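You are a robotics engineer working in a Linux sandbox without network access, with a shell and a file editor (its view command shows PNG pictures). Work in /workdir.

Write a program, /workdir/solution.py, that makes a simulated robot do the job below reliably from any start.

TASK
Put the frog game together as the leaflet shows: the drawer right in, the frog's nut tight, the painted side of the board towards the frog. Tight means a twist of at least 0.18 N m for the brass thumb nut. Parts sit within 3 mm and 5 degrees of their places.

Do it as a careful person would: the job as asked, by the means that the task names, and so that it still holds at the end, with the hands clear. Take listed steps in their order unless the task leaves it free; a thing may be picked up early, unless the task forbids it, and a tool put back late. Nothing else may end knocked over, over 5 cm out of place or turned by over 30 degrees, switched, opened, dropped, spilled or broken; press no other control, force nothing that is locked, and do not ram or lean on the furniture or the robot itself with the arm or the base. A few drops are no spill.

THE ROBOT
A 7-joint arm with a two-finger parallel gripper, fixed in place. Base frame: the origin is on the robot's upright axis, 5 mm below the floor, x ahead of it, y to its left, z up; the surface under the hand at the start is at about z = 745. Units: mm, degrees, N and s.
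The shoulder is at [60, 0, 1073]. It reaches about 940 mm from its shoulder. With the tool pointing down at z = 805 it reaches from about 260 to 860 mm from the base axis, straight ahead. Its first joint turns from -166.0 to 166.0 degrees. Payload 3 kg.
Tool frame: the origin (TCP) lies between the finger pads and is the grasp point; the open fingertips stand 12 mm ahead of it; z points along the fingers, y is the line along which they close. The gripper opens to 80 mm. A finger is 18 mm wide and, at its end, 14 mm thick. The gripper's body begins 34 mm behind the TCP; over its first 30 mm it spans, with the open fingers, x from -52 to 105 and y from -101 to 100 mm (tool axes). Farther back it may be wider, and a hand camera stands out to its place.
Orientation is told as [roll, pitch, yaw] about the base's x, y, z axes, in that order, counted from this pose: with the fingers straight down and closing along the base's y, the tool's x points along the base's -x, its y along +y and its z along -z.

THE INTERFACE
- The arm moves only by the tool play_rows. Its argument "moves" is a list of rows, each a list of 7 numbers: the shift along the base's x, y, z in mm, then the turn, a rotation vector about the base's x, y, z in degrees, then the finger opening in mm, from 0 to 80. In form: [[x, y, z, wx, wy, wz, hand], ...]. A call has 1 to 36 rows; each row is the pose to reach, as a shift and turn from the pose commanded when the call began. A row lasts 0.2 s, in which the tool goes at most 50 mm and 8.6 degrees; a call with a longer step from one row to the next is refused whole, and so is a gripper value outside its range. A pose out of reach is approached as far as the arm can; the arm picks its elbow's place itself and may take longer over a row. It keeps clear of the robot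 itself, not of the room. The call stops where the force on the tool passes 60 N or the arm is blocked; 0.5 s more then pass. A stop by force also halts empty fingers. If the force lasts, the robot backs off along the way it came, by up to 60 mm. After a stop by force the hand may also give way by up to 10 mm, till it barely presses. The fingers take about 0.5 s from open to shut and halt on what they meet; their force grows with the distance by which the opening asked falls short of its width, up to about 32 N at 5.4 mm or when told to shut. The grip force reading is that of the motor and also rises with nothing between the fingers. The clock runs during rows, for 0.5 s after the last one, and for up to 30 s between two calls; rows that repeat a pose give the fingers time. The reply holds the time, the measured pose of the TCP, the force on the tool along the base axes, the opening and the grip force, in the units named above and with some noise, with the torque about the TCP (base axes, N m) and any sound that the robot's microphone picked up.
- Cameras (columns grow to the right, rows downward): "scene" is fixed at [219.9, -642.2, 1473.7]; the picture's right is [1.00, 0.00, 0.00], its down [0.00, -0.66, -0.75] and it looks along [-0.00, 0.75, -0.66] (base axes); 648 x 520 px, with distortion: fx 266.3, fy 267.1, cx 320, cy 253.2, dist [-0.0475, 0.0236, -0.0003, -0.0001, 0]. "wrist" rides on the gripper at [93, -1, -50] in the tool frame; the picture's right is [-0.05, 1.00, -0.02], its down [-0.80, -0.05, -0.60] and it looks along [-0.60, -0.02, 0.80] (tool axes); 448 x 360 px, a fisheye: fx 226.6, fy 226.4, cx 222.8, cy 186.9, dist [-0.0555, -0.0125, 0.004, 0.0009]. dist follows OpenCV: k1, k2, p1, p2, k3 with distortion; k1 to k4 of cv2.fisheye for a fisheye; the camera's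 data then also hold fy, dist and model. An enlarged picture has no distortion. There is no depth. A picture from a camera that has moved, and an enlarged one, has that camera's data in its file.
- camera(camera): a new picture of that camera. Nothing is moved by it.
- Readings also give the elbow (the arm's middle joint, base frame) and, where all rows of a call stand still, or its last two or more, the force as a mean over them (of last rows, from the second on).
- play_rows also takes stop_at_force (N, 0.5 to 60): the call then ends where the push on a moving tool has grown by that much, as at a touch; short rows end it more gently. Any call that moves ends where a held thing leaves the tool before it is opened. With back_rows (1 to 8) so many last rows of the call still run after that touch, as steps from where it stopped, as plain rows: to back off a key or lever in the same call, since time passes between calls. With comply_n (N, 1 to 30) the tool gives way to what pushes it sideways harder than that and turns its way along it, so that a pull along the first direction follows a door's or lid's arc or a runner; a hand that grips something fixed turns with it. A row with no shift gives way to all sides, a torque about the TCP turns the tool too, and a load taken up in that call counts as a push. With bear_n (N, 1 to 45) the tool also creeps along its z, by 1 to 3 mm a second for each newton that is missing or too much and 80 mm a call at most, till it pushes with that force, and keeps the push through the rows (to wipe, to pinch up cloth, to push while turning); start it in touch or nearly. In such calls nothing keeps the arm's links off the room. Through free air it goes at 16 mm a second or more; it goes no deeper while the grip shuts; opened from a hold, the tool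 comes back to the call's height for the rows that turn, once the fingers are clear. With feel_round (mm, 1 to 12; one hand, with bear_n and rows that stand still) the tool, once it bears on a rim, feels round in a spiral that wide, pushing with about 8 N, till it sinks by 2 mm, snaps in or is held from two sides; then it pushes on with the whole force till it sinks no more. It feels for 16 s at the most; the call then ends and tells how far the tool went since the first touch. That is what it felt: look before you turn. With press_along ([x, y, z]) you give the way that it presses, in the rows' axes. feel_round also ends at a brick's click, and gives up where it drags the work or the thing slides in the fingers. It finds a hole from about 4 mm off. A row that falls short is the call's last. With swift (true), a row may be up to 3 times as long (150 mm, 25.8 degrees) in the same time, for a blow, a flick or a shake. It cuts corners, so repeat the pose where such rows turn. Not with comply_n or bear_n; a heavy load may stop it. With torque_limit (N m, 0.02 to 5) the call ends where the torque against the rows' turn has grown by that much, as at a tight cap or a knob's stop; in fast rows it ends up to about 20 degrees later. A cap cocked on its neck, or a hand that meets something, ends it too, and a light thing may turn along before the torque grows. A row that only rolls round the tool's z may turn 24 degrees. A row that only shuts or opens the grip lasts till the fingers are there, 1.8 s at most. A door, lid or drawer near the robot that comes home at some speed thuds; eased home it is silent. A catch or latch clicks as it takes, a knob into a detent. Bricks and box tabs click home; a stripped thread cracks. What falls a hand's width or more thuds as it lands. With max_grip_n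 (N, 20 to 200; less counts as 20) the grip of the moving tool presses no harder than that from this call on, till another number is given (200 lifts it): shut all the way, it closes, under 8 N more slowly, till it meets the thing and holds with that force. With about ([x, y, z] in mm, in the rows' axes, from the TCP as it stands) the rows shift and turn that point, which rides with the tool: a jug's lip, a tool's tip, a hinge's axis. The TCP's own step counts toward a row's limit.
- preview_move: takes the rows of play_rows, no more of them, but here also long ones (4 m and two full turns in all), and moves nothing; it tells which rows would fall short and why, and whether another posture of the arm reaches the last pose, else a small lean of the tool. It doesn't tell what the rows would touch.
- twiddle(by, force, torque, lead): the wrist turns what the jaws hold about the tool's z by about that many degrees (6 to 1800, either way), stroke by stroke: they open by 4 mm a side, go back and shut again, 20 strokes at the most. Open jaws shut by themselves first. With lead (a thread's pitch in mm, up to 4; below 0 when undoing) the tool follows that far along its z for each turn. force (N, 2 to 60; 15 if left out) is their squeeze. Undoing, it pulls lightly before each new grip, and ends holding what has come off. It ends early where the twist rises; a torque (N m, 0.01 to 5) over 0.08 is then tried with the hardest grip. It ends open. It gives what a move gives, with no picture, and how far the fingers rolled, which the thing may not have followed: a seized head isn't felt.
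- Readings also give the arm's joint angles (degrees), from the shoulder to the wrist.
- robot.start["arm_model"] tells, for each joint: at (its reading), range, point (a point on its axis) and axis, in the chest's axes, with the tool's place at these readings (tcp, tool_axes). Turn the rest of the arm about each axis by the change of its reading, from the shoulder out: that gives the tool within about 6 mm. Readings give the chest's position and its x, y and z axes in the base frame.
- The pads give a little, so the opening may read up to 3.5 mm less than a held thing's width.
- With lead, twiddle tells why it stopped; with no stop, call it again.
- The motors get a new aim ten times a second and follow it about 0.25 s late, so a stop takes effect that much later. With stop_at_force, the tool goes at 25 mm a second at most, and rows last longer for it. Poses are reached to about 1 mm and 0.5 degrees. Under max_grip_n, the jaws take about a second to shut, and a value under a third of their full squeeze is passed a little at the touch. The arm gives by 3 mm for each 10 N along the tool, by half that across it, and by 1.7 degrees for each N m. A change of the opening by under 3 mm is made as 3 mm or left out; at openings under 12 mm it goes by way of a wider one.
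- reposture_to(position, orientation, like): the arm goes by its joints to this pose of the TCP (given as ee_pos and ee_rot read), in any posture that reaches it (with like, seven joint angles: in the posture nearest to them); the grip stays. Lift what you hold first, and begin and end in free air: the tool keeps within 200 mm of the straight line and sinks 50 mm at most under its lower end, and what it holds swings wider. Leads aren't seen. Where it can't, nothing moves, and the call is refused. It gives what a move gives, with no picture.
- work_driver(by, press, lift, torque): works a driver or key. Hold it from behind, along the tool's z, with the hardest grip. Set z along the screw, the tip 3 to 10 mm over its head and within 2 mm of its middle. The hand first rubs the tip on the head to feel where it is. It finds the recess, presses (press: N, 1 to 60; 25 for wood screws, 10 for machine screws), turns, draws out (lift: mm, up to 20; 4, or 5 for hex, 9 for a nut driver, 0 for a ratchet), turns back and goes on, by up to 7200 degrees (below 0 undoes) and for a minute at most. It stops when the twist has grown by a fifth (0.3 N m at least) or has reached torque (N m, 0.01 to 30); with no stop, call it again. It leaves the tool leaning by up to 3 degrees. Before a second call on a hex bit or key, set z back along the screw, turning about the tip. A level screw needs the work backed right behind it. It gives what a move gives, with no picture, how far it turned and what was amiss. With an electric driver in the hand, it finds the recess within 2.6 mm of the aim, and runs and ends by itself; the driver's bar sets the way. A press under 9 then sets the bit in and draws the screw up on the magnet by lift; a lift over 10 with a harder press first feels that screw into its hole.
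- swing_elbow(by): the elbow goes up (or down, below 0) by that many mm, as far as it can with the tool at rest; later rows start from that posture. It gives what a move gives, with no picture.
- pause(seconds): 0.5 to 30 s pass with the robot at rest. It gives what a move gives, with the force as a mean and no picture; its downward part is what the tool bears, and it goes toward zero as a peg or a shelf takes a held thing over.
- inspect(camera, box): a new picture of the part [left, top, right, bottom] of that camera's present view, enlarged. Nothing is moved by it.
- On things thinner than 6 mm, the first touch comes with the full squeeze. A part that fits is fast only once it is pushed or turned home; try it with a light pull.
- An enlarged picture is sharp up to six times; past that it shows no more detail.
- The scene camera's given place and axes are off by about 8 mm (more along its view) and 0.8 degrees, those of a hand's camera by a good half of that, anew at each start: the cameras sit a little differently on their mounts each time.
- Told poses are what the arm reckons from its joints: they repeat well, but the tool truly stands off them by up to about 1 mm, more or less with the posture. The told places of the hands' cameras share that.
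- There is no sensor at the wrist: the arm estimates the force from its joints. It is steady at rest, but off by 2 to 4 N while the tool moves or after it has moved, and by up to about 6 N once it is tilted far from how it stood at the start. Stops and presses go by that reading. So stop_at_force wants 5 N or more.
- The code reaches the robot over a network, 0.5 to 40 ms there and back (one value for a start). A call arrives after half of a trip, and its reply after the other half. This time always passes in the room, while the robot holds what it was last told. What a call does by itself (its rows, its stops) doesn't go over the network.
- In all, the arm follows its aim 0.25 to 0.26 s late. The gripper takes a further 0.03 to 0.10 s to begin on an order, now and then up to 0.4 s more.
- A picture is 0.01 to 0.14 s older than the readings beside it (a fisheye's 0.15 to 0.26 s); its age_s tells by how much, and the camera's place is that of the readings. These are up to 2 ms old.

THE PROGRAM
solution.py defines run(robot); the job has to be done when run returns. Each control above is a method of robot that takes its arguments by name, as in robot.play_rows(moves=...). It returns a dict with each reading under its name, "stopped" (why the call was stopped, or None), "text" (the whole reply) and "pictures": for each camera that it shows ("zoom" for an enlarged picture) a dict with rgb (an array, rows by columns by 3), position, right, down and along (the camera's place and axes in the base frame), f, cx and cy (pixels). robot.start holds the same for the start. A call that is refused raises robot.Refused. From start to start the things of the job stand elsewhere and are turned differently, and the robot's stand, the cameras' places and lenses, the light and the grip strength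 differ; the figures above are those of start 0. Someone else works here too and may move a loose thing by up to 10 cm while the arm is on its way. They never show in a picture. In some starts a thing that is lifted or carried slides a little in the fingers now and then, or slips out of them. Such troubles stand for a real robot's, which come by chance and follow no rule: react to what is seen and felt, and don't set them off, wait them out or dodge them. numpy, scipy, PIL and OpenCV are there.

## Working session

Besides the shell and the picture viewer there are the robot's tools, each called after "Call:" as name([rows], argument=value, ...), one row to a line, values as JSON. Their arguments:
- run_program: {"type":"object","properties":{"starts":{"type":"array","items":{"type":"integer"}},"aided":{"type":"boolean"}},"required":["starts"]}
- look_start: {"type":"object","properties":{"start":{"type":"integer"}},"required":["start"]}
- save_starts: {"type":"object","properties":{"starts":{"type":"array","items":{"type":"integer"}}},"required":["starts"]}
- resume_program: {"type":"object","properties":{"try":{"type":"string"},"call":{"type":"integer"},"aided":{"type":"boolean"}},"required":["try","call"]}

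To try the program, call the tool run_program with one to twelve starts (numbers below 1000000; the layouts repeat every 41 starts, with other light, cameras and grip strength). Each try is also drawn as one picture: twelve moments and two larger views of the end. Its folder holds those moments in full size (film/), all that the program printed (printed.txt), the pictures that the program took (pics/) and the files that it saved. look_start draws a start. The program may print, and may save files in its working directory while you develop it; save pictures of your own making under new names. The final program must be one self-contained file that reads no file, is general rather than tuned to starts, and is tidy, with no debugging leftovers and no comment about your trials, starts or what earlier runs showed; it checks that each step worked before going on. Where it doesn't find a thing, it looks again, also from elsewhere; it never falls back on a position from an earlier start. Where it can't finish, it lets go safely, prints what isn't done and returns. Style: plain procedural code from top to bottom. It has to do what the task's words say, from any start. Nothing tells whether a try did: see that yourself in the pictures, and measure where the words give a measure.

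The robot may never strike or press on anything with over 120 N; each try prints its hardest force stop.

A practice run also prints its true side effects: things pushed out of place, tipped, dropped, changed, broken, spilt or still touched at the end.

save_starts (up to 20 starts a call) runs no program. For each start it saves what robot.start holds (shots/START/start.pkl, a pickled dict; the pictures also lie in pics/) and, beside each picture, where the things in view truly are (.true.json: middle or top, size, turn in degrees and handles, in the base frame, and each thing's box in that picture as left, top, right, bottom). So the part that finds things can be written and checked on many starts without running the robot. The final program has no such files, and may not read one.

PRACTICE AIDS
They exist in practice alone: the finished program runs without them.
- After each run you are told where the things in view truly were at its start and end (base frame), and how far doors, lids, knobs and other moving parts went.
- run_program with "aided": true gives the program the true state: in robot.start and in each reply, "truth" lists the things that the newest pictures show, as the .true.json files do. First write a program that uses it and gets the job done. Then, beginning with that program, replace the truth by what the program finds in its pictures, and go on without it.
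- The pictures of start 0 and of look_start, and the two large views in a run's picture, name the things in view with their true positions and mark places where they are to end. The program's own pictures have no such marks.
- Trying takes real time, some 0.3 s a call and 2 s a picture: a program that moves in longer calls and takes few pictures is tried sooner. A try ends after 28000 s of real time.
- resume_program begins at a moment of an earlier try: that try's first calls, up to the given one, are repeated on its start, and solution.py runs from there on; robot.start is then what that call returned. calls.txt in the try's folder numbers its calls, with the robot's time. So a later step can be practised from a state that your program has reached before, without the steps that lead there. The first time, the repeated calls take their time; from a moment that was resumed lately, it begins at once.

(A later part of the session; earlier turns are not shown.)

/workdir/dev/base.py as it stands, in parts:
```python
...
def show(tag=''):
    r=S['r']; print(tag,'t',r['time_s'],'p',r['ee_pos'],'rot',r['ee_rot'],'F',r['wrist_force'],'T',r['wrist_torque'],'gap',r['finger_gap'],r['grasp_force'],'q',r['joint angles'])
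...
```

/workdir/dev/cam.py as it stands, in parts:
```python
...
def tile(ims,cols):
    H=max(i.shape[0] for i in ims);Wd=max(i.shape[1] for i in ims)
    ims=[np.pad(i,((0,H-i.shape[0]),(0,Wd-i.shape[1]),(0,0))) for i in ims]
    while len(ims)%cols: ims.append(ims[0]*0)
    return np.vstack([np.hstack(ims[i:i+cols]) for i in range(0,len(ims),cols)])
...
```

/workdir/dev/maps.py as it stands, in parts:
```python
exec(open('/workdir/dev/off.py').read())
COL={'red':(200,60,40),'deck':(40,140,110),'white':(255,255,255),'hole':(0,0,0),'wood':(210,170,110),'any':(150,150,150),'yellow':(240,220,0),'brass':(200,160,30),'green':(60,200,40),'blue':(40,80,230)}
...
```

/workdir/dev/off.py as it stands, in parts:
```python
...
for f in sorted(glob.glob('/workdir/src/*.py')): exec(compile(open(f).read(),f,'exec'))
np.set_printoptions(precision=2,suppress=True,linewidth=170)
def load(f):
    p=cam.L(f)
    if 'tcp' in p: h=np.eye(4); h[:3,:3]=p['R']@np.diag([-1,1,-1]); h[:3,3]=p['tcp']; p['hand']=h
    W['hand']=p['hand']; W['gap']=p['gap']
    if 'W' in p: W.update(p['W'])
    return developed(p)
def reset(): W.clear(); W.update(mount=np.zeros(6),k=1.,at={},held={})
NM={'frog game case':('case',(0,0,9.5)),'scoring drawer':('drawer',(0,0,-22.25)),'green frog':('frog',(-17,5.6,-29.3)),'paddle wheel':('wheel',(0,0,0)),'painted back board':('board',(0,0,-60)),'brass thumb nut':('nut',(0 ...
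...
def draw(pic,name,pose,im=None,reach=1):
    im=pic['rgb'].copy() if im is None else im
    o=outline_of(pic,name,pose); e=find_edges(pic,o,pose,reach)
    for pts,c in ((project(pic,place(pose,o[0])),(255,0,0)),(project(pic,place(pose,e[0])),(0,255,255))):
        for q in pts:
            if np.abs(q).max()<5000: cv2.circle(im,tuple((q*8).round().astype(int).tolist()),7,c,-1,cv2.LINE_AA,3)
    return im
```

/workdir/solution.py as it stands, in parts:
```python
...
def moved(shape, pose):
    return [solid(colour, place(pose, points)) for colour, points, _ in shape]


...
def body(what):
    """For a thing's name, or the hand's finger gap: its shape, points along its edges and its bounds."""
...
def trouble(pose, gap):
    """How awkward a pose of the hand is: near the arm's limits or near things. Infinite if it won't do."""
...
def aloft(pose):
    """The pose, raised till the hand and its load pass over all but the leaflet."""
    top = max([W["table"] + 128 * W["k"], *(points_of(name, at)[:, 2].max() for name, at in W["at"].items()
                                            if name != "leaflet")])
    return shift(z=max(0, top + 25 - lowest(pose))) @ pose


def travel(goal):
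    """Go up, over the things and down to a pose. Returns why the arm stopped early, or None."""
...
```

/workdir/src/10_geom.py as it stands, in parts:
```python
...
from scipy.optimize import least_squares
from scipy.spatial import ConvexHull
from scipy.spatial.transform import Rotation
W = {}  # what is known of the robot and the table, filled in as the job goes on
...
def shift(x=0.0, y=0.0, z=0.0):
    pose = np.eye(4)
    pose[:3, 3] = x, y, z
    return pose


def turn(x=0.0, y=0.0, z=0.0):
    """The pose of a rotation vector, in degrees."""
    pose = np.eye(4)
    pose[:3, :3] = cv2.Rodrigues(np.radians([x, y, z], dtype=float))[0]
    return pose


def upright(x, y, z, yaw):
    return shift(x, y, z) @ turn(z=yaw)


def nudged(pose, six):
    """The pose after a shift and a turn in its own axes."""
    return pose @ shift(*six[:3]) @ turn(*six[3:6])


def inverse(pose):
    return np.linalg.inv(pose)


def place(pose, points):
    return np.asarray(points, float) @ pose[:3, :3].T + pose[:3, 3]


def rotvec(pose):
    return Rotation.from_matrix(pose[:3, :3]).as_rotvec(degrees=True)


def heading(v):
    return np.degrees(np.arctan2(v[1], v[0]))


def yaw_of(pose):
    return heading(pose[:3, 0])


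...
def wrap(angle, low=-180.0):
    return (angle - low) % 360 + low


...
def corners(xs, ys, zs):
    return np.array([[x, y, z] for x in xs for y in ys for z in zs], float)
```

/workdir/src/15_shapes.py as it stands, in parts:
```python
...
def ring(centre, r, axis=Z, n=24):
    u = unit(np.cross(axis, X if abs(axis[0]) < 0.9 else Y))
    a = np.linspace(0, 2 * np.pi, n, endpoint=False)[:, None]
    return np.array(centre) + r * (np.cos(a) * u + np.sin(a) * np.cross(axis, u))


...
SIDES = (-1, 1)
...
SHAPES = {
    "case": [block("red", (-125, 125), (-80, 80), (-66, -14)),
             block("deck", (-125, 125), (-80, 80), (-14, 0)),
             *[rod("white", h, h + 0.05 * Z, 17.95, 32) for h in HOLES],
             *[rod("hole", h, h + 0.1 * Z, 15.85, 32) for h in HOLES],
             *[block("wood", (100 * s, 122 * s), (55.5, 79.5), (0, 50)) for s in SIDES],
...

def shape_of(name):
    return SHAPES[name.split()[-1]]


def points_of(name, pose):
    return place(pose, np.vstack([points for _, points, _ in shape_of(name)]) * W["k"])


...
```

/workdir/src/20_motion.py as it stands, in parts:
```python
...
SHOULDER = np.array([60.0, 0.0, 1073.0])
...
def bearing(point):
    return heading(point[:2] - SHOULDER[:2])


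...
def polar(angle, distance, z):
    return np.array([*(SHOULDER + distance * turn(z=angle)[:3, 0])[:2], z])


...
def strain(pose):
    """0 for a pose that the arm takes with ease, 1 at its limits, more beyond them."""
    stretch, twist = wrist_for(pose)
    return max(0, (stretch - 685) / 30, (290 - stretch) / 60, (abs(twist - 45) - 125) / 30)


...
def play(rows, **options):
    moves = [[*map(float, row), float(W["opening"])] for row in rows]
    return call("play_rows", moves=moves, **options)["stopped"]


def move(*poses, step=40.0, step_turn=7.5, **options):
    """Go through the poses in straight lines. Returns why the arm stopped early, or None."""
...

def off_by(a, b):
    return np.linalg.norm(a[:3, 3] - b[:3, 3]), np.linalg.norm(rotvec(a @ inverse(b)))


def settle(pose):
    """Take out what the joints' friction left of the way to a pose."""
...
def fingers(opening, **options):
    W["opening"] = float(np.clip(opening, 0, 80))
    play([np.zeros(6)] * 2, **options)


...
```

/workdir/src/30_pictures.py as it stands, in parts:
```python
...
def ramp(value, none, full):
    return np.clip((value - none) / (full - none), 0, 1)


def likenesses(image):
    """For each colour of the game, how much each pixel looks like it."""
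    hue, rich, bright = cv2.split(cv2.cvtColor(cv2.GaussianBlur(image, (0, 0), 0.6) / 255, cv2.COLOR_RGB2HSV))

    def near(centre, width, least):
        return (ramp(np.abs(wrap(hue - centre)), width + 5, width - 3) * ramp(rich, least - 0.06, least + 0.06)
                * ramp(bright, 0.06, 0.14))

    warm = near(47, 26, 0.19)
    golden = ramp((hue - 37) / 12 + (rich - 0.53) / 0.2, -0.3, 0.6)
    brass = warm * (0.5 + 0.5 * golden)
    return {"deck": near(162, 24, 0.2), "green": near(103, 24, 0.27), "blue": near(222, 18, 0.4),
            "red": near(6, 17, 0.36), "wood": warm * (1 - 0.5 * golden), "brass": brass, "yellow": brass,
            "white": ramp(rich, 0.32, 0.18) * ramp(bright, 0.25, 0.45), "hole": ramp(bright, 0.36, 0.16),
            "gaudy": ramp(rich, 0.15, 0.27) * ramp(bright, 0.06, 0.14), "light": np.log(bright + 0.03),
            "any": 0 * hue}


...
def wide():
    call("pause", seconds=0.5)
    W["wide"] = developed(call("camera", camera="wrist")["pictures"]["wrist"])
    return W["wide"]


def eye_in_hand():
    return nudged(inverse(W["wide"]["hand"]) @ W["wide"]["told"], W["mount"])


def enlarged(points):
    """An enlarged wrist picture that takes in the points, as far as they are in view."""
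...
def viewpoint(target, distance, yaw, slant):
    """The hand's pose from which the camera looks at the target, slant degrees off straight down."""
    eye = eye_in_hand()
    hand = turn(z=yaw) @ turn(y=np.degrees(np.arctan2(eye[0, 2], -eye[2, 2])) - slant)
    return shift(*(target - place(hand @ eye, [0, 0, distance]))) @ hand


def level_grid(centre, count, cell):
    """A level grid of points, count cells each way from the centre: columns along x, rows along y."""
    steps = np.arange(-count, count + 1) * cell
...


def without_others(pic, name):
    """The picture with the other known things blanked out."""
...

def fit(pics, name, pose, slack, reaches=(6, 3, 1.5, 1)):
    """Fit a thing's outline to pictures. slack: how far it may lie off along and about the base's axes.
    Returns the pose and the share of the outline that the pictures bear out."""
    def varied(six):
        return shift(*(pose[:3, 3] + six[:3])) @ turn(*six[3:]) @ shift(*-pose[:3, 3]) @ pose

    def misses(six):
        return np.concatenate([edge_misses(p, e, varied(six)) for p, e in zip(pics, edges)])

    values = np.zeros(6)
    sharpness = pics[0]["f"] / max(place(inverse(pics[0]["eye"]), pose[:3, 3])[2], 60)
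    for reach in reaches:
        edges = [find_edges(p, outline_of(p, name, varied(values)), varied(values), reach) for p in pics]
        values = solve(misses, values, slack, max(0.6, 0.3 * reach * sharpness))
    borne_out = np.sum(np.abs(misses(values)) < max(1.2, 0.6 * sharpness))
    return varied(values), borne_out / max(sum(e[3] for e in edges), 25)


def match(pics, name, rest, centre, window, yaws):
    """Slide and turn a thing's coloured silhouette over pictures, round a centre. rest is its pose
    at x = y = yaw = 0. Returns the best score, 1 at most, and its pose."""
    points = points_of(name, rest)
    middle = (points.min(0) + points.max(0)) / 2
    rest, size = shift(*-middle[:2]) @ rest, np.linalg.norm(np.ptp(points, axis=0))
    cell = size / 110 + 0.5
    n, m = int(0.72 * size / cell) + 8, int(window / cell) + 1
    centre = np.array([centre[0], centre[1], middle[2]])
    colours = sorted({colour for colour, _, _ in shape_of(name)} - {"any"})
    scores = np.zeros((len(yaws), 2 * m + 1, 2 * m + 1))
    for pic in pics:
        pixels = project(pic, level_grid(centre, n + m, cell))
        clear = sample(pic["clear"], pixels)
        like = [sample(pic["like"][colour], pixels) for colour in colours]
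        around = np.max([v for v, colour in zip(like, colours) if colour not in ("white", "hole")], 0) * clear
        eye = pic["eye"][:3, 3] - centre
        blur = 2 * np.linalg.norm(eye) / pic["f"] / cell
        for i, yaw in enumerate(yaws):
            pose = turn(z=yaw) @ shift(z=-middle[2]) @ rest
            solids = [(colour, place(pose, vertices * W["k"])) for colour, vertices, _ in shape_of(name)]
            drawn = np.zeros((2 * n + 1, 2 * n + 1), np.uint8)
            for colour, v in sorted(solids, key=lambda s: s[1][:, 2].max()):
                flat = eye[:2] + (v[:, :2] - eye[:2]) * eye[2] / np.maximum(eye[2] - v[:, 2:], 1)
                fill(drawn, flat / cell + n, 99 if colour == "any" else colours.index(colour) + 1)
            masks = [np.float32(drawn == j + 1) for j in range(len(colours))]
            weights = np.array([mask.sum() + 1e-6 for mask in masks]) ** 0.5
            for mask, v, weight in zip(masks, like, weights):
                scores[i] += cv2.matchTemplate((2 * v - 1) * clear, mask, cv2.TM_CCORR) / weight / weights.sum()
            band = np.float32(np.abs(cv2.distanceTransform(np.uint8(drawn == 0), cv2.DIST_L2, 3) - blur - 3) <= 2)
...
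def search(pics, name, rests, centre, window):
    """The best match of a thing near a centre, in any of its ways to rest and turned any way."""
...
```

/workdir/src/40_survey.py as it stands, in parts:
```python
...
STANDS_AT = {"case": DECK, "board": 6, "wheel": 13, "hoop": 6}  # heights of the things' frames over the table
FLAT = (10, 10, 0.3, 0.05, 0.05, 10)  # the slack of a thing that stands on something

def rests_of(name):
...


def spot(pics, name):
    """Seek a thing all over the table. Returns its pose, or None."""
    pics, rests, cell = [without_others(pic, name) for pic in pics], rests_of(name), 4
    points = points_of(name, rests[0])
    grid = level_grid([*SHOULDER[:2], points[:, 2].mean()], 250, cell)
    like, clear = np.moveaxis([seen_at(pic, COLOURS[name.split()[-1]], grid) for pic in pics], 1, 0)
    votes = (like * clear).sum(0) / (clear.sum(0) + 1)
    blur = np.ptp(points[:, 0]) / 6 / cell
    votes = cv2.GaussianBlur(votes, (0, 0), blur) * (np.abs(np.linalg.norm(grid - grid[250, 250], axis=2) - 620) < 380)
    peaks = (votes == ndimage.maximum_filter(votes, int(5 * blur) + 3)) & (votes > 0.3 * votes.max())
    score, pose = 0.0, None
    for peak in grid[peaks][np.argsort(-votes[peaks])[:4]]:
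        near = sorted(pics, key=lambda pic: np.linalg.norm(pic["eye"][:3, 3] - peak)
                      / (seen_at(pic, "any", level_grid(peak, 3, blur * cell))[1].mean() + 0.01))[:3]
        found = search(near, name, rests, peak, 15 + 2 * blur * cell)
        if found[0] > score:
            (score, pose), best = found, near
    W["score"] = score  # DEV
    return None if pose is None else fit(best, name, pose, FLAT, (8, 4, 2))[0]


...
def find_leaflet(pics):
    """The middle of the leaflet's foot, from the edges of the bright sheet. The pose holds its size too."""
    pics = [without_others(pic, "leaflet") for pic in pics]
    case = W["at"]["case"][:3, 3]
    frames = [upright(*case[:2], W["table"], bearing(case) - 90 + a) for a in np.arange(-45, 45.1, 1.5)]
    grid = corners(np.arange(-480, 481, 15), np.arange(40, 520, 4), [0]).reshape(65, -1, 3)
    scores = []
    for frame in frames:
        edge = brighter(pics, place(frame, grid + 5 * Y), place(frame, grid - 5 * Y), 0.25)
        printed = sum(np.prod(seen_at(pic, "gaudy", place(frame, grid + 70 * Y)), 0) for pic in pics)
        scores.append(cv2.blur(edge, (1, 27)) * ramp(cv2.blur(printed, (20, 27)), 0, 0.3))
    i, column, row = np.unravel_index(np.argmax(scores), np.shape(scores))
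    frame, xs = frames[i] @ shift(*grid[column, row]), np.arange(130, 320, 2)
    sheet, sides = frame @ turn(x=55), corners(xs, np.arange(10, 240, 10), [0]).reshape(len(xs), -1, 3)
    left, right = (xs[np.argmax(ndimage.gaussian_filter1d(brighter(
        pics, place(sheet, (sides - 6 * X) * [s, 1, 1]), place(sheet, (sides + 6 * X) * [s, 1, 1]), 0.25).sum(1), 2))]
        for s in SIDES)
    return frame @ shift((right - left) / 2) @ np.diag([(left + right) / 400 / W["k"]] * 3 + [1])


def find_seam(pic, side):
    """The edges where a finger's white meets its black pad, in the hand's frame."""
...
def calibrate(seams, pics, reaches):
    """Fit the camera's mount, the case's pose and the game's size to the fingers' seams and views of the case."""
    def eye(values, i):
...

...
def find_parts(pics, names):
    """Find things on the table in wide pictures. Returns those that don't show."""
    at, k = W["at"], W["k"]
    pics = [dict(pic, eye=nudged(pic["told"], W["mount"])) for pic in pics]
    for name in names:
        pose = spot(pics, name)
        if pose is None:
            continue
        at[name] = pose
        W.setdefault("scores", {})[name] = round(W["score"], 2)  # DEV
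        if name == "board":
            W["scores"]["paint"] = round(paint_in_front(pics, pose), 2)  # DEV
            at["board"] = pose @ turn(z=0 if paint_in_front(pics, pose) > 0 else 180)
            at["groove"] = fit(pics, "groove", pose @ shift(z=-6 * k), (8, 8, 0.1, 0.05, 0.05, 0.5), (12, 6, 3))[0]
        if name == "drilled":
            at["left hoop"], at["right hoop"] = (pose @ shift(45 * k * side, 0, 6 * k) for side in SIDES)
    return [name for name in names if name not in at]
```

```bash
cd /workdir && python3 - <<'E'
s=open('src/30_pictures.py').read()
s=s.replace('''    brass = warm * (0.5 + 0.5 * golden)
''','').replace('''"red": near(6, 17, 0.36), "wood": warm * (1 - 0.5 * golden), "brass": brass, "yellow": brass,
''','''"red": near(6, 17, 0.36), "wood": warm * (1 - 0.5 * golden),
            "brass": warm * (0.7 + 0.3 * golden), "yellow": warm * (0.5 + 0.5 * golden),
''')
s=s.replace('''def fit(pics, name, pose, slack, reaches=(6, 3, 1.5, 1)):
    """Fit a thing's outline to pictures. slack: how far it may lie off along and about the base's axes.
    Returns the pose and the share of the outline that the pictures bear out."""
    def varied(six):
        return shift(*(pose[:3, 3] + six[:3])) @ turn(*six[3:]) @ shift(*-pose[:3, 3]) @ pose
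''','''def fit(pics, name, pose, slack, reaches, pivot=None):
    """Fit a thing's outline to pictures. slack: how far it may lie off along and about the pivot's axes,
    else the base's. Returns the pose and the share of the outline that the pictures bear out."""
    def varied(six):
        return nudged(pivot, six) @ inverse(pivot) @ pose
''').replace('''    values = np.zeros(6)
    sharpness''','''    values, pivot = np.zeros(6), shift(*pose[:3, 3]) if pivot is None else pivot
    sharpness''')
s=s.replace('''    colours = sorted({colour for colour, _, _ in shape_of(name)} - {"any"})
''','''    shape = [(colour, vertices) for colour, vertices, _ in shape_of(name)
             if colour != "hole" or np.ptp(vertices[:, 0]) > 10]
    colours = sorted({colour for colour, _ in shape} - {"any"})
''').replace("for colour, vertices, _ in shape_of(name)]\n            drawn","for colour, vertices in shape]\n            drawn")
open('src/30_pictures.py','w').write(s)
s=open('src/20_motion.py').read()
s=s.replace('float(W["opening"])] for row','float(np.clip(W["opening"], 0, 80))] for row').replace('W["opening"] = float(np.clip(opening, 0, 80))','W["opening"] = opening')
s=s.replace('''def off_by(''','''def feel(*poses, force=10.0, step=5.0):
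    """Go slowly, and stop at a touch."""
    return move(*poses, step=step, step_turn=3, stop_at_force=force)


def off_by(''')
open('src/20_motion.py','w').write(s)
s=open('src/15_shapes.py').read()
s=s.replace('''

def shape_of''','''SHAPES["knob"] = SHAPES["drawer"][-1:]


def shape_of''',1)
open('src/15_shapes.py','w').write(s)
E
sed -i 's/score, pose = 0.0, None/score, pose = -1 if name == "case" else 0.08, None/' src/40_survey.py
cat >> src/40_survey.py <<'E'
def look_from(target, distance, yaws, slant):
    """Take the camera to the handiest of these views of a target, or as near to it as there is room."""
    poses = [shift(*(-back * turn(z=bearing(target))[:3, 0])) @ aloft(viewpoint(target, distance, yaw, slant))
             for back in range(0, 200, 30) for yaw in yaws]
    return travel(min(poses, key=lambda pose: max(3, trouble(pose, 80))))


def overview():
    """Enlarged pictures of the whole table, from its near and from its far side."""
    pics, W["opening"] = [], 0 if W["held"] else 80
    for twist, side in ((0, -1), (0, 0), (0, 1), (180, 1), (180, 0), (180, -1)):
        away = W["middle"] + 32 * side
        look_from(polar(away, 630, W["table"]), 500, [away + twist], 14)
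        pics.append(enlarged(place(W["hand"] @ eye_in_hand(), ring(100 * Z, 68))))
        dump(pics[-1], "ov")  # DEV
    return pics


def find_case(seams):
    """Look round for the case. Returns wide pictures of it and its neighbours, or None."""
    first = bearing(W["hand"][:3, 3])
    for away in first + np.array([0, 40, -40, 80, -80]):
        look_from(polar(np.clip(away, -130, 130), 620, W["table"]), 500, [away], 14)
        case = spot([wide()], "case")
        if case is None:
            continue
        pics, table, W["at"]["case"] = [], W["table"], case
        for away in bearing(case[:3, 3]) + np.array([-24, 0, 24]):
            look_from(polar(away, 640, table), 500, [away], 14)
            pics.append(wide())
            dump(pics[-1], "sv")  # DEV
        W["at"]["case"] = search(pics, "case", rests_of("case"), case[:3, 3], 50)[1]
        if calibrate(seams, pics, (16, 12, 8, 4, 2)) > 0.6:
            return pics
        W.update(at={}, k=1.0, table=table)
    return None


def survey():
    """Calibrate the hand's camera on the case, and find the leaflet and the parts."""
    move(shift(z=max(0, 1130 - W["hand"][2, 3])) @ W["hand"])
    wide()
    enlarged(place(W["hand"] @ eye_in_hand(), ring(100 * Z, 68)))  # mostly grey, which gives the colour cast
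    seams = []
    for side in SIDES:
        pic = enlarged(place(W["hand"], corners([-9], (28 * side, 70 * side), (-14, 22))))
        pic["clear"][:] = 1
        seams.append((pic, find_seam(pic, side)))
        dump(pic, "seam")  # DEV
    pics = find_case(seams)
    if pics is None:
        return False
    case, close = W["at"]["case"], []
    W["middle"] = bearing(case[:3, 3])
    W["at"]["leaflet"] = find_leaflet(pics)
    for twist, slant, distance in ((0, 15, 340), (85, 35, 250), (0, 45, 230), (-75, 35, 250)):
        look_from(case[:3, 3], distance, [W["middle"] + twist], slant)
        close.append(enlarged(place(case, corners((-130, 130), (-85, 85), [0]) * W["k"])))
        dump(close[-1], "cal")  # DEV
    if calibrate(seams, close, (8, 4, 2, 1.2, 1)) < 0.55:
        return False
    views = overview()
    W["at"]["leaflet"] = find_leaflet(pics + views)
    find_parts(views, ON_TABLE)
    things = np.vstack([points_of(name, pose) for name, pose in W["at"].items() if name != "leaflet"])
    things = place(inverse(leaflet_frame()), things)[:, :2]
    W["top"] = things.min(0), np.array([things[:, 0].max(), 0])  # where the table is known to be
    return True


def leaflet_frame():
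    return upright(*W["at"]["leaflet"][:3, 3], yaw_of(W["at"]["leaflet"]))


def overhang(points):
    """How far points lie outside the known part of the table."""
    points, (low, high) = place(inverse(leaflet_frame()), points)[..., :2], W["top"]
    return np.maximum(low - points, points - high).max(-1)


def around(name, pose, margin):
    return (points_of(name, pose)[:, None] + margin * corners(SIDES, SIDES, (-0.5, 0.5))).reshape(-1, 3)


def note(name, pose):
    """Keep a thing's new pose. What is in the case goes with it."""
    if name == "case":
        for part in W["fitted"]:
            W["at"][part] = pose @ inverse(W["at"]["case"]) @ W["at"][part]
    W["at"][name] = pose


def look(name):
    """Measure a thing anew from where the hand is. False if it isn't where it was."""
    pic = enlarged(around(name, W["at"][name], 15))
    pose, quality = max((fit([pic], name, W["at"][name], FLAT, reaches)
                         for reaches in ((3, 1.5, 1), (14, 8, 4, 2, 1.2, 1))), key=lambda found: found[1])
    dump(pic, "look_" + name, (name, pose), old=W["at"][name], quality=quality)  # DEV
    if quality > 0.4:
        note(name, pose)
    return quality > 0.4


def find_again():
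    """Look over the table for whatever isn't fitted or held, since something has been moved."""
    pics, case = overview(), W["at"]["case"]
    kept = {name: W["at"][name] for name in ("case", "leaflet", *W["fitted"])}
    W["at"] = {"leaflet": kept["leaflet"]}
    case = search(pics, "case", rests_of("case"), case[:3, 3], 130)[1]
    W["at"] = kept
    note("case", fit(pics, "case", case, FLAT, (8, 4, 2))[0])
    find_parts(pics, [name for name in ON_TABLE if name not in (*W["fitted"], *W["held"])])


E
python3 - <<'E'
s=open('/workdir/src/40_survey.py').read()
s=s.replace('''FLAT = (''','''ON_TABLE = ["board", "drawer", "frog", "drilled", "wheel", "nut"]  # the big things are sought first
FLAT = (''')
s=s.replace('''    pics = [without_others(pic, "leaflet") for pic in pics]''','''    pics = [without_others(dict(pic, eye=nudged(pic["told"], W["mount"])), "leaflet") for pic in pics]''')
s=s.replace('''    pics = [dict(pic, eye=nudged(pic["told"], W["mount"])) for pic in pics]
''','')
s=s.replace('''            at["left hoop"], at["right hoop"] = (pose @ shift(45 * k * side, 0, 6 * k) for side in SIDES)
''','''            stands = [fit(pics, "hoop", pose @ shift(45 * k * side, 0, 6 * k), FLAT, (3, 2)) for side in SIDES]
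            hoops = [hoop for hoop in ("first hoop", "second hoop") if hoop not in (*W["fitted"], *W["held"])]
            W["scores"]["hoops"] = [round(s[1], 2) for s in stands]  # DEV
            for hoop, (stand, _) in zip(hoops, sorted(stands, key=lambda found: -found[1])):
                at[hoop] = stand
''')
open('/workdir/src/40_survey.py','w').write(s)
E
cat > src/50_handling.py <<'E'
# ---------------------------------------------------------------- picking up and putting down

# In the case's frame: where each part belongs, and how far it may be turned there.
SEATS = {"drawer": (0, -13.5, -60, [0]), "frog": (0, 20, 0, [0]), "nut": (62, 20, 4, range(0, 360, 15)),
         "wheel": (0, -45, 28, [0, 180]), "first hoop": (-80, -45, -12, [0, 180]),
         "second hoop": (80, -45, -12, [0, 180]), "board": (0, 67.5, 0, [0])}


def seats_of(name):
    *point, yaws = SEATS[name]
    return [upright(*np.array(point) * W["k"], yaw) for yaw in yaws]


def drawer_in_by(depth):
    """The held drawer's pose in the case's frame, with its back that deep in the opening."""
    return shift(0, depth - 161.5 * W["k"], -57.5 * W["k"])


def grips_of(name):
    """The ways to hold a part. Each has the hand's pose in the part's frame as it takes hold and once the
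    pads have squared the part, the width gripped and a price."""
    def family(point, yaws, leans, width, price=0.0, roll=0.0, back=0.0):
        return [{"take": upright(*point, yaw) @ turn(x=roll) @ turn(y=lean) @ shift(z=back),
                 "hold": upright(*point, yaw) @ turn(y=lean) @ shift(z=back),
                 "width": width * k, "price": price + (lean / 12) ** 2 + abs(roll)}
                for yaw in yaws for lean in sorted({*leans, *-np.array(leans)})]

    k, kind = W["k"], name.split()[-1]
    if kind == "drawer":
        return [g for s in SIDES for g in family((37.5 * k * s, -15, 41 * k - 14), (-90, 90), (0, 10, 20), 6)]
    if kind == "frog":
        return [g for up in (3, 6) for g in family((0, -13 * k, 38 * k + up), (-90, 90), (0, 12, 24), 39, up - 3)]
    if kind == "nut":
        return family((0, 0, 14 * k + 4), range(0, 360, 15), [0], 24)
    if kind == "wheel":  # by the axle's ends, or by two paddles
        return (family((0, 0, 0), (-90, 90), (0, 12, 24), 62, back=6)
                + family((0, 0, 11 * k), (0, 180), (0, 12, 24, 36), 26, 30, back=5))
    if kind == "hoop":  # across the legs, or by the crown
        return (family((0, 0, 64.8 * k - 28), (-90, 90), (0, 10, 20, 30), 54)
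                + family((0, 0, 61 * k), (0, 180), (0, 12, 24), 6, 15, back=3))
    return [g for x, roll, yaw in product((-75, -60, -45, 45, 60, 75), (-10, -5, 0, 5, 10), (0, 180))
            for g in family((x * k, 0, 120 * k - 12), [yaw], (0, 12, 24, 36), 8,
                            (x / 45) ** 2 + 8 * ((x > 0) == (yaw == 0)), roll)]


def grips_with_seats(name):
    """The part's grips, each with its best seat and the trouble of bringing the part there."""
    known, grips = {}, grips_of(name)
    seats = [drawer_in_by(81.5 * W["k"] - 16)] if name == "drawer" else seats_of(name)
    also = {"drawer": [shift(y=-85)], "nut": [turn(z=-90)]}.get(name, [])
    for grip, seat in product(grips, seats):
        poses = [W["at"]["case"] @ seat @ change @ grip["hold"] for change in (np.eye(4), *also)]
        key = tuple(poses[0].round(2).flat)
        if key not in known:
            known[key] = sum(trouble(pose, grip["width"] + 8) for pose in poses)
        if known[key] <= grip.get("seat trouble", np.inf):
            grip["seat"], grip["seat trouble"] = seat, known[key]
    return grips


def easiest(grips, pose, more=lambda grip: grip["seat trouble"]):
    """The least troublesome grip on a part at a pose, and its trouble."""
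    least, best = np.inf, None
    for grip in sorted(grips, key=lambda grip: grip["price"] + more(grip)):
        if grip["price"] + more(grip) < least:
            total = grip["price"] + more(grip) + trouble(pose @ grip["take"], min(80, grip["width"] + 16))
            if total < least:
                least, best = total, grip
    return best, least


def holding(grip):
    return abs(W["gap"] - grip["width"]) < 3.5


def pick_up(name, grip):
    """Take a part, looking at it on the way down, and lift it. False if it has moved or isn't in the fingers."""
    def over(height):
        return shift(z=height) @ W["at"][name] @ grip["take"]

    W["opening"], planned = 80, W["at"][name]
    if travel(aloft(over(55))) or not look(name):
        return False
    if off_by(W["hand"], over(55))[0] > 15 and (feel(over(55)) or not look(name)):
        return False
    if off_by(planned, W["at"][name])[0] > 3 and trouble(over(0), min(80, grip["width"] + 16)) == np.inf:
        return False
    W["opening"] = grip["width"] + 16
    move(over(55), over(55))
    if feel(over(0)):
        return False
    settle(over(0))
    fingers(0)
    miss = inverse(W["hand"]) @ over(0)
    log("grip", name, W["gap"], grip["width"], six(miss))  # DEV
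    if holding(grip):
        del W["at"][name]
        W["held"][name] = shift(miss[0, 3], 0, miss[2, 3]) @ turn(y=rotvec(miss)[1]) @ inverse(grip["hold"])
        move(shift(z=30) @ W["hand"], step=5)
    return holding(grip)


def let_go():
    """Open the fingers a little and draw them up out of the way."""
    fingers(W["gap"] + 9)
    for name in list(W["held"]):
        W["at"][name] = W["hand"] @ W["held"].pop(name)
    move(shift(z=25) @ W["hand"], step=8)
    travel(aloft(W["hand"]))


def measure_load(name, grip):
    """See how the part sits in the fingers by now. False if it has gone."""
    if not holding(grip):
        return False
    pose = W["hand"] @ W["held"][name]
    pic = enlarged(around(name, pose, 10))
    slack = {"nut": (2, 0.3, 1, 0.05, 0.3, 0.05), "frog": (2, 0.5, 1.5, 1, 3, 2)}.get(name, (2, 0.3, 1.5, 0.2, 3, 1))
    pose, quality = max((fit([pic], name, W["hand"] @ W["held"][name], slack, reaches, W["hand"])
                         for reaches in ((3, 1.5, 1), (12, 8, 4, 2, 1.2, 1))), key=lambda found: found[1])
    dump(pic, "held_" + name, (name, pose), old=W["hand"] @ W["held"][name], quality=quality, pivot=W["hand"])  # DEV
    if quality > 0.35:
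        W["held"][name] = inverse(W["hand"]) @ pose
    return True


def free_spot(name, grip, keep_out=()):
    """A pose on the table where the part can be put with this grip, and taken up well again."""
    at = W["at"]
    was, later, rest = at.pop(name, None), grips_with_seats(name), rests_of(name)[0]
    near = (W["hand"] if was is None else was)[:3, 3]
    (low, high), options = W["top"], []
    spots = place(leaflet_frame(), corners(np.arange(low[0], high[0], 30), np.arange(low[1], high[1], 30), [0]))
    others = np.vstack([*(place(pose, body(other)[1][::5] * W["k"]) for other, pose in at.items()), *keep_out])
    room = KDTree(others[:, :2]).query(spots[:, :2])[0]
    size = np.linalg.norm(points_of(name, rest)[:, :2], axis=1).max()
    for i in np.argsort(np.linalg.norm(spots - near, axis=1) - 8 * np.minimum(room, size + 70)):
        for yaw in range(0, 360, 30):
            pose = upright(*spots[i, :2], 0, yaw) @ rest
            if room[i] > size + 5 and overhang(points_of(name, pose)).max() < 0 and strain(pose @ grip["hold"]) < 0.7:
                at[name] = pose
                total = trouble(pose @ grip["hold"], grip["width"] + 9) + easiest(later, pose)[1]
                options += [(total + len(options) / 5, pose)] * bool(total < np.inf)
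        if len(options) > 15:
            break
    at.pop(name, None)
    at.update({} if was is None else {name: was})
    return min(options, key=lambda option: option[0], default=(0, None))[1]


def put_down(name, pose):
    """Set the held part on the table at a pose."""
    hand = pose @ inverse(W["held"][name])
    if not travel(aloft(hand)) and not feel(shift(z=12) @ hand):
        feel(shift(z=-1.5) @ hand, force=6, step=2)
    let_go()


def set_aside(name, keep_out=()):
    """Move a part to where it is out of the way and easy to take."""
    grip, _ = easiest(grips_of(name), W["at"][name], lambda grip: 0)
    pose = grip and free_spot(name, grip, keep_out)
    log("aside", name, None if pose is None else six(pose))  # DEV
    if pose is None or not pick_up(name, grip) or not measure_load(name, grip):
        return False
    put_down(name, pose)
    return True


E
sed -i 's/from scipy.spatial import ConvexHull/from scipy.spatial import ConvexHull, KDTree/; /least_squares/d' src/10_geom.py
cat > src/60_room.py <<'E'
# ---------------------------------------------------------------- making room for the drawer

def zones():
    """Rectangles in the case's frame that have to be free of things higher than a height: the case itself,
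    the drawer's way in, the hand that brings it, and the hand over the seats."""
    k = W["k"]
    return [(125 * k, -80 * k, 80 * k, -9), (113 * k + 6, -243 * k - 22, 0, -9),
            (37.5 * k + 101, -161.5 * k - 150, -80 * k, 60), (80 * k + 104, -110, 20 * k + 105, 115 * k)]


def plan_room():
    """The cheapest way to slide the case to where the work can be done: its poses along the way (just the
    present one if it may stay) and the small parts that have to be moved first."""
    def gaps(names, zone):
        half, front, back, height = zone
        points = np.vstack([place(at[name], body(name)[1] * k) for name in names] + [[[9e3, 0, 9e3]]])
        points = points[points[:, 2] > W["table"] + height]
        points = points[np.unique((points[:, :2] / 8).round(), axis=0, return_index=True)[1]]
        result = []
        for frame in frames:
            (px, py, _), (sx, sy, _) = (np.float32(np.moveaxis(v @ frame[:3, :3], -1, 0)) for v in (points, spots))
            result.append(np.maximum(np.abs(px - sx[..., None]) - np.float32(half),
                                     np.abs(py - sy[..., None] - np.float32(front + back) / 2)
                                     - np.float32(back - front) / 2).min(-1))
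        return np.array(result)

    def everywhere(point):
        return np.array([spots + place(frame, point) for frame in frames])

    def pinch(gap, wanted, price):
        return price * ramp(gap, wanted, 0) ** 2 + 40 * np.maximum(0, -gap)

    at, k, case = W["at"], W["k"], W["at"]["case"]
    frames = [turn(z=yaw_of(case) + a) for a in range(-200, 201, 5)]
    spots, here = level_grid(case[:3, 3], 18, 10), (40, 18, 18)
    small = [name for name in ("wheel", "frog", "nut") if name in at]
    fixed = [name for name in at if name not in (*small, "case", "drawer")]
    outline, way_in, *hand_zones = zones()

    passing = gaps([*fixed, "drawer"], outline)
    feet = np.max([overhang(everywhere(foot)) for foot in corners((-115, 115), (-70, 70), [0]) * k], 0)
    toll = pinch(passing, 22, 8) + 5 * np.maximum(0, feet)
    stay = pinch(passing, 60, 12) + pinch(gaps(fixed, way_in), 20, 20)
    stay += sum(pinch(gaps(fixed, zone), 20, 12) for zone in hand_zones)
    swept, barring = ({name: gaps([name], zone) for name in small} for zone in (outline, way_in))
    for name in small:
        toll += 3 * (swept[name] < 14)
        stay += 22 * ramp(np.minimum(barring[name], swept[name] - 10), 15, 3) + 8 * ramp(swept[name], 60, 10)
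    way_out, board = (everywhere(point)[..., :2] - SHOULDER[:2] for point in ((0, -210 * k, 0), (0, 67.5 * k, 0)))
    stay += pinch(235 - np.abs(np.linalg.norm(way_out, axis=-1) - 545), 50, 15)
    stay += pinch(790 - np.linalg.norm(board, axis=-1), 50, 15)
    twist = np.reshape([yaw_of(frame) for frame in frames], (-1, 1, 1)) - heading(np.moveaxis(board, -1, 0))
    if "board" in at:  # it can't be put down for a new grip, so one grip has to do at both ends
        grips = grips_of("board")
        starts = [min(300, easiest([g for g in grips if side * g["hold"][1, 1] > 0], at["board"], lambda g: 0)[1])
                  for side in (1, -1)]
        stay += np.min([start - min(starts) + pinch(150 - np.abs(wrap(twist + yaw - 45)), 20, 15)
                        for start, yaw in zip(starts, (0, 180))], 0)

    steps = corners(*[(-1, 0, 1)] * 3).astype(int)
    lengths = np.linalg.norm(steps, axis=1)
    cost = np.full(toll.shape, 1e6)
    cost[here] = 0
    for _ in range(70):
        cost = np.minimum(cost, ndimage.grey_erosion(cost, structure=-lengths.reshape(3, 3, 3)) + toll)
    total = 0.5 * cost + stay + 25 * (cost > 0)
    nodes = [np.unravel_index(np.argmin(total), total.shape)]
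    log("room", total.min(), stay[nodes[0]], stay[here])  # DEV
    while nodes[0] != here:
        before = np.clip(nodes[0] + steps, 0, np.array(cost.shape) - 1)
        nodes.insert(0, tuple(before[np.argmin(cost[tuple(before.T)] + lengths + 1e6 * (lengths == 0))]))
    path = [shift(*spots[row, column]) @ frames[i] for i, row, column in nodes]
    return path, [name for name in small
                  if barring[name][nodes[-1]] < 3 or any(swept[name][node] < 14 for node in nodes[1:])]


def slide_case(path):
    """Slide the case along the path, as far as one grip goes, with the fingers in two holes of its deck."""
    def reach(grip):
        troubles = [trouble(pose @ grip, 65 * k) for pose in path] + [np.inf]
        return np.argmax(np.isinf(troubles))

    k = W["k"]
    case = W["at"].pop("case")
    grip = max((shift(-80 * k, -12.5 * k, 1) @ turn(y=13) @ turn(z=yaw) for yaw in (0, 180)), key=reach)
    path = path[:reach(grip)]
    W["at"]["case"], W["opening"] = case, 80
    log("slide", len(path), yaw_of(grip))  # DEV
    if len(path) < 2 or travel(aloft(case @ grip)) or not look("case") or off_by(case, W["at"]["case"])[0] > 6:
        return False
    fingers(65 * k - 14.5)
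    if feel(shift(z=25) @ W["at"]["case"] @ grip, W["at"]["case"] @ grip):
        return False
    fingers(0)
    log("in holes", W["gap"] / k)  # DEV
    if abs(W["gap"] - 39 * k) > 6:
        return False
    stopped = move(*(pose @ grip for pose in path[1:]), step=8, step_turn=3)
    log("slid", stopped, W["gap"] / k, W["force"], W["torque"])  # DEV
    note("case", upright(*(W["hand"] @ inverse(grip))[:2, 3], case[2, 3], yaw_of(W["hand"] @ inverse(grip))))
    let_go()
    fingers(80)
    return look("case")


def make_room():
    """Clear the drawer's way into the case."""
    for _ in range(8):
        path, in_the_way = plan_room()
        if in_the_way:
            outline, way_in = (corners(np.linspace(-half, half, 15), np.linspace(front, back, 15), [0])
                               for half, front, back, _ in zones()[:2])
            done = set_aside(in_the_way[0], [place(path[-1], way_in), *(place(pose, outline) for pose in path)])
        elif len(path) > 1:
            done = slide_case(path)
        else:
            return True
        if not done:
            break
    return False


E
cat > dev/dbg.py <<'E'
import pickle
np.set_printoptions(precision=2,suppress=True,linewidth=200)
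def six(p): return np.r_[p[:3,3],rotvec(p)]
def log(*a):
    t=' '.join(f'{x:.2f}' if isinstance(x,(float,np.floating)) else str(x) for x in a)
    if 'robot' in W: open('log.txt','a').write(f"[{W.get('n',0)}] {t}\n")
    else: print(t)
def scene(P,rad,name):
    if 'sc' not in W: W['sc']=W['robot'].start['pictures'].get('scene') or call('camera',camera='scene')['pictures']['scene']
    pic=W['sc']; d=np.asarray(P,float)-pic['position']; x,y,z=d@pic['right'],d@pic['down'],d@pic['along']
    u,v=x/z,y/z; k=pic['dist']; r2=u*u+v*v; g=1+k[0]*r2+k[1]*r2**2; u,v=pic['cx']+pic['f']*u*g,pic['cy']+pic['f']*v*g; h=pic['f']*rad/z
    try: cv2.imwrite(name+'.png',call('inspect',camera='scene',box=[float(x) for x in (u-h*1.25,v-h,u+h*1.25,v+h)])['pictures']['zoom']['rgb'][:,:,::-1])
    except W['robot'].Refused as e: print(e)
def state(): 
    import copy
    d={k:copy.deepcopy(v) for k,v in W.items() if k not in ('robot','wide','sc')}
    if 'wide' in W: d['wide']={k:v for k,v in W['wide'].items() if k not in('like','image','clear')}; d['wide']['rgb']=np.zeros((360,448,0))
    return d
def dump(pic,name,*things,old=None,quality=None,pivot=None):
    if 'robot' not in W: return
    name=f"{W['n']:03d}_{name}".replace(' ','_')
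    if old is not None:
        f=old if pivot is None else pivot; log(name,six(inverse(f)@things[0][1]@inverse(old)@f),quality)
    d={k:v for k,v in pic.items() if k not in('like','image','clear')}; d['gap']=W['gap']; d['things']=things; d['old']=old; d['W']=state()
    pickle.dump(d,open(name+'.pkl','wb'))
_call=call
def call(control,**a):
    r=_call(control,**a); W['n']=W.get('n',0)+1
    if r.get('truth'): W['truth']=r['truth']
    extra=[l for l in r['text'].split('\n') if l.startswith(('sound','heard','note'))]
    if r['stopped'] or extra: log(control,str(r['stopped'])[:110],extra,W['hand'][:3,3],W['force'],'gap',W['gap'],'j',W['joints'][2],W['joints'][6])
    return r
E
python3 - <<'E'
s=open('/workdir/dev/off.py').read()
s=s.replace("np.set_printoptions","exec(open('/workdir/dev/dbg.py').read())\nnp.set_printoptions").replace("held={})","held={},fitted=[])")
open('/workdir/dev/off.py','w').write(s)
E
cat > dev/e10.py <<'E'
def run(robot):
    W.update(robot=robot,opening=80,k=1.0,at={},held={},fitted=[],mount=np.zeros(6),table=745.); call('pause',seconds=.5)
    print(survey()); log(W['scores'],W['mount'],W['k'],W['table']); 
    for n,p in W['at'].items(): log(n,p[:3,3],yaw_of(p))
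    dump(W['wide'],'surveyed'); print(make_room())
E
cat src/*.py dev/dbg.py dev/e10.py > solution.py
```

```text
(no output)
```

Call:
run_program(starts=[9,13])

```text
start 9: the program ran to its end; ended at 116 s after 65 calls; force stops 0; side effects: rana case hangs over the edge; picture: runs/018_start9/film.png
truly, at the start (base frame, mm): frog game case middle [399.0, 281.0, 803.0], turned 123.0 degrees; scoring drawer middle [267.0, 614.0, 764.0], turned 57.0 degrees; green frog middle [551.0, 23.0, 771.0], turned 144.0 degrees; paddle wheel middle [486.0, 436.0, 754.0], turned -176.0 degrees; painted back board middle [715.0, 260.0, 810.0], turned 123.0 degrees; brass hoop middle [620.0, 119.0, 781.0], turned 106.0 degrees; brass hoop middle [647.0, 27.0, 781.0], turned -74.0 degrees; brass thumb nut middle [784.0, 20.0, 747.0], turned -124.0 degrees
truly, at the end (base frame, mm): frog game case middle [242.0, 360.0, 804.0], turned 147.0 degrees; scoring drawer middle [267.0, 614.0, 764.0], turned 57.0 degrees; green frog middle [551.0, 23.0, 771.0], turned 144.0 degrees; paddle wheel middle [486.0, 436.0, 754.0], turned -176.0 degrees; painted back board middle [715.0, 260.0, 810.0], turned 123.0 degrees; brass hoop middle [620.0, 119.0, 781.0], turned 106.0 degrees; brass hoop middle [647.0, 27.0, 781.0], turned -74.0 degrees; brass thumb nut middle [784.0, 20.0, 747.0], turned -124.0 degrees; grooved block middle [715.0, 260.0, 754.0], turned -57.0 degrees; drilled block middle [633.0, 73.0, 750.0], turned -74.0 degrees
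True
True

start 13: the program ran to its end; ended at 114 s after 65 calls; force stops 0; side effects: none; picture: runs/018_start13/film.png
truly, at the start (base frame, mm): frog game case middle [473.0, 491.0, 811.0], turned 29.0 degrees; scoring drawer middle [171.0, 703.0, 771.0], turned -43.0 degrees; green frog middle [522.0, 218.0, 779.0], turned 56.0 degrees; paddle wheel middle [439.0, 251.0, 762.0], turned -47.0 degrees; painted back board middle [766.0, 317.0, 818.0], turned 118.0 degrees; brass hoop middle [607.0, 337.0, 788.0], turned 118.0 degrees; brass hoop middle [652.0, 252.0, 788.0], turned 118.0 degrees; brass thumb nut middle [575.0, 81.0, 755.0], turned -6.0 degrees
truly, at the end (base frame, mm): frog game case middle [433.0, 513.0, 811.0], turned -40.0 degrees; scoring drawer middle [171.0, 703.0, 771.0], turned -43.0 degrees; green frog middle [522.0, 218.0, 779.0], turned 56.0 degrees; paddle wheel middle [439.0, 251.0, 762.0], turned -47.0 degrees; painted back board middle [766.0, 317.0, 818.0], turned 118.0 degrees; brass hoop middle [607.0, 337.0, 788.0], turned 118.0 degrees; brass hoop middle [652.0, 252.0, 788.0], turned 118.0 degrees; brass thumb nut middle [575.0, 81.0, 755.0], turned -6.0 degrees; leaflet middle [750.0, 623.0, 888.0], turned -46.0 degrees; drilled block middle [630.0, 294.0, 757.0], turned -62.0 degrees
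True
True
```

```bash
cd /workdir; cat runs/018_start*/log.txt | cut -c1-220
```

```text
[52] {'board': np.float64(0.26), 'paint': np.float64(0.19), 'drawer': np.float64(0.76), 'frog': np.float64(0.7), 'drilled': np.float64(0.85), 'hoops': [np.float64(0.66), np.float64(0.63)], 'wheel': np.float64(0.67), 'nut
[52] case [473.19 490.59 821.49] 29.33
[52] leaflet [678.11 554.53 748.53] -46.10
[52] board [766.25 316.52 754.75] 117.71
[52] groove [766.42 316.66 748.44] 117.71
[52] drawer [171.   702.12 748.44] -42.77
[52] frog [508.14 205.96 748.64] 55.57
[52] drilled [629.56 293.77 748.68] 117.67
[52] first hoop [651.62 251.66 754.74] 117.57
[52] second hoop [607.41 336.17 754.79] 117.67
[52] wheel [439.5  250.59 762.3 ] -46.90
[52] nut [575.21  80.17 748.57] 33.00
[52] room 33.63 0.48 8293.62
[52] slide 15 0.00
[55] 055_look_case [-0.27 -0.26 -0.29  0.    0.    0.02] 0.94
[58] in holes 40.47
[59] slid None 40.66 [ 2.4  1.  -0.4] [-0.41 -0.26  0.65]
[65] 065_look_case [-1.19 -0.42 -0.34  0.01 -0.   -0.23] 0.94
[65] room 2.11 2.11 2.11
[52] {'board': np.float64(0.4), 'paint': np.float64(0.17), 'drawer': np.float64(0.82), 'frog': np.float64(0.69), 'drilled': np.float64(0.83), 'hoops': [np.float64(0.73), np.float64(0.66)], 'wheel': np.float64(0.65), 'nut
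[52] case [399.06 280.55 812.4 ] 122.78
[52] leaflet [723.94 394.76 738.92] -39.90
[52] board [714.44 259.96 745.21] 123.09
[52] groove [714.49 259.38 738.88] 123.17
[52] drawer [267.61 612.96 739.29] 56.95
[52] frog [561.11   7.72 739.28] 144.12
[52] drilled [632.88  72.2  738.94] 106.04
[52] first hoop [645.78  25.88 745.45] 106.24
[52] second hoop [619.59 117.79 745.44] 105.92
[52] wheel [486.1  434.84 752.96] -176.25
[52] nut [783.15  18.13 739.02] 9.86
[52] room 40.12 4.48 4034.78
[52] slide 17 0.00
[55] 055_look_case [-0.37 -0.14  0.29 -0.   -0.01 -0.04] 0.89
[58] in holes 41.04
[59] slid None 40.76 [ 7.  -4.1  3.5] [ 0.5  -0.71 -0.08]
[65] 065_look_case [-0.45  1.18  0.25 -0.01  0.03  0.13] 0.58
[65] room 4.86 4.86 4.86
```

```bash
cd /workdir; ls runs/018_start9 | tr '\n' ' '; ls runs/018_start9/film | tr '\n' ' '; cat > dev/show.py <<'E'
# show.py out cols size pkls...  : draws dumps with their fitted outlines
exec(open('/workdir/dev/off.py').read())
ims=[]
for f in sys.argv[4:]:
    if f.endswith('png'): im=cv2.imread(f)[:,:,::-1].copy()
    else:
        reset(); p=load(f); im=p['rgb'].copy()
        for n,pose in p.get('things',()): draw(p,n,pose,im)
    s=int(sys.argv[3])/im.shape[1]; im=cv2.resize(im,None,fx=s,fy=s,interpolation=cv2.INTER_AREA if s<1 else cv2.INTER_CUBIC)
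    cv2.putText(im,f.split('start')[-1][:-4],(3,12),0,0.4,(255,0,255),1); ims.append(im)
cam.W(sys.argv[1],cam.tile(ims,int(sys.argv[2])))
E
sed -i "s/    if 'W' in p: W.update(p\['W'\])/    if 'W' in p: W.update(p['W']); W['hand']=p['hand']/" dev/off.py
python3 dev/show.py /tmp/a.png 4 340 runs/018_start9/*ov.pkl runs/018_start9/065*.pkl runs/018_start9/*seam.pkl
```

```text
008_seam.pkl 010_seam.pkl 016_sv.pkl 019_sv.pkl 022_sv.pkl 025_cal.pkl 028_cal.pkl 031_cal.pkl 034_cal.pkl 037_ov.pkl 040_ov.pkl 043_ov.pkl 046_ov.pkl 049_ov.pkl 052_ov.pkl 052_surveyed.pkl 055_look_case.pkl 065_look_case.pkl calls.txt film film.png log.txt pics printed.txt solution.py 00_0s.png 01_5s.png 02_16s.png 03_24s.png 04_36s.png 05_41s.png 06_58s.png 07_69s.png 08_94s.png 09_101s.png 10_116s.png 11_116s.png 
```

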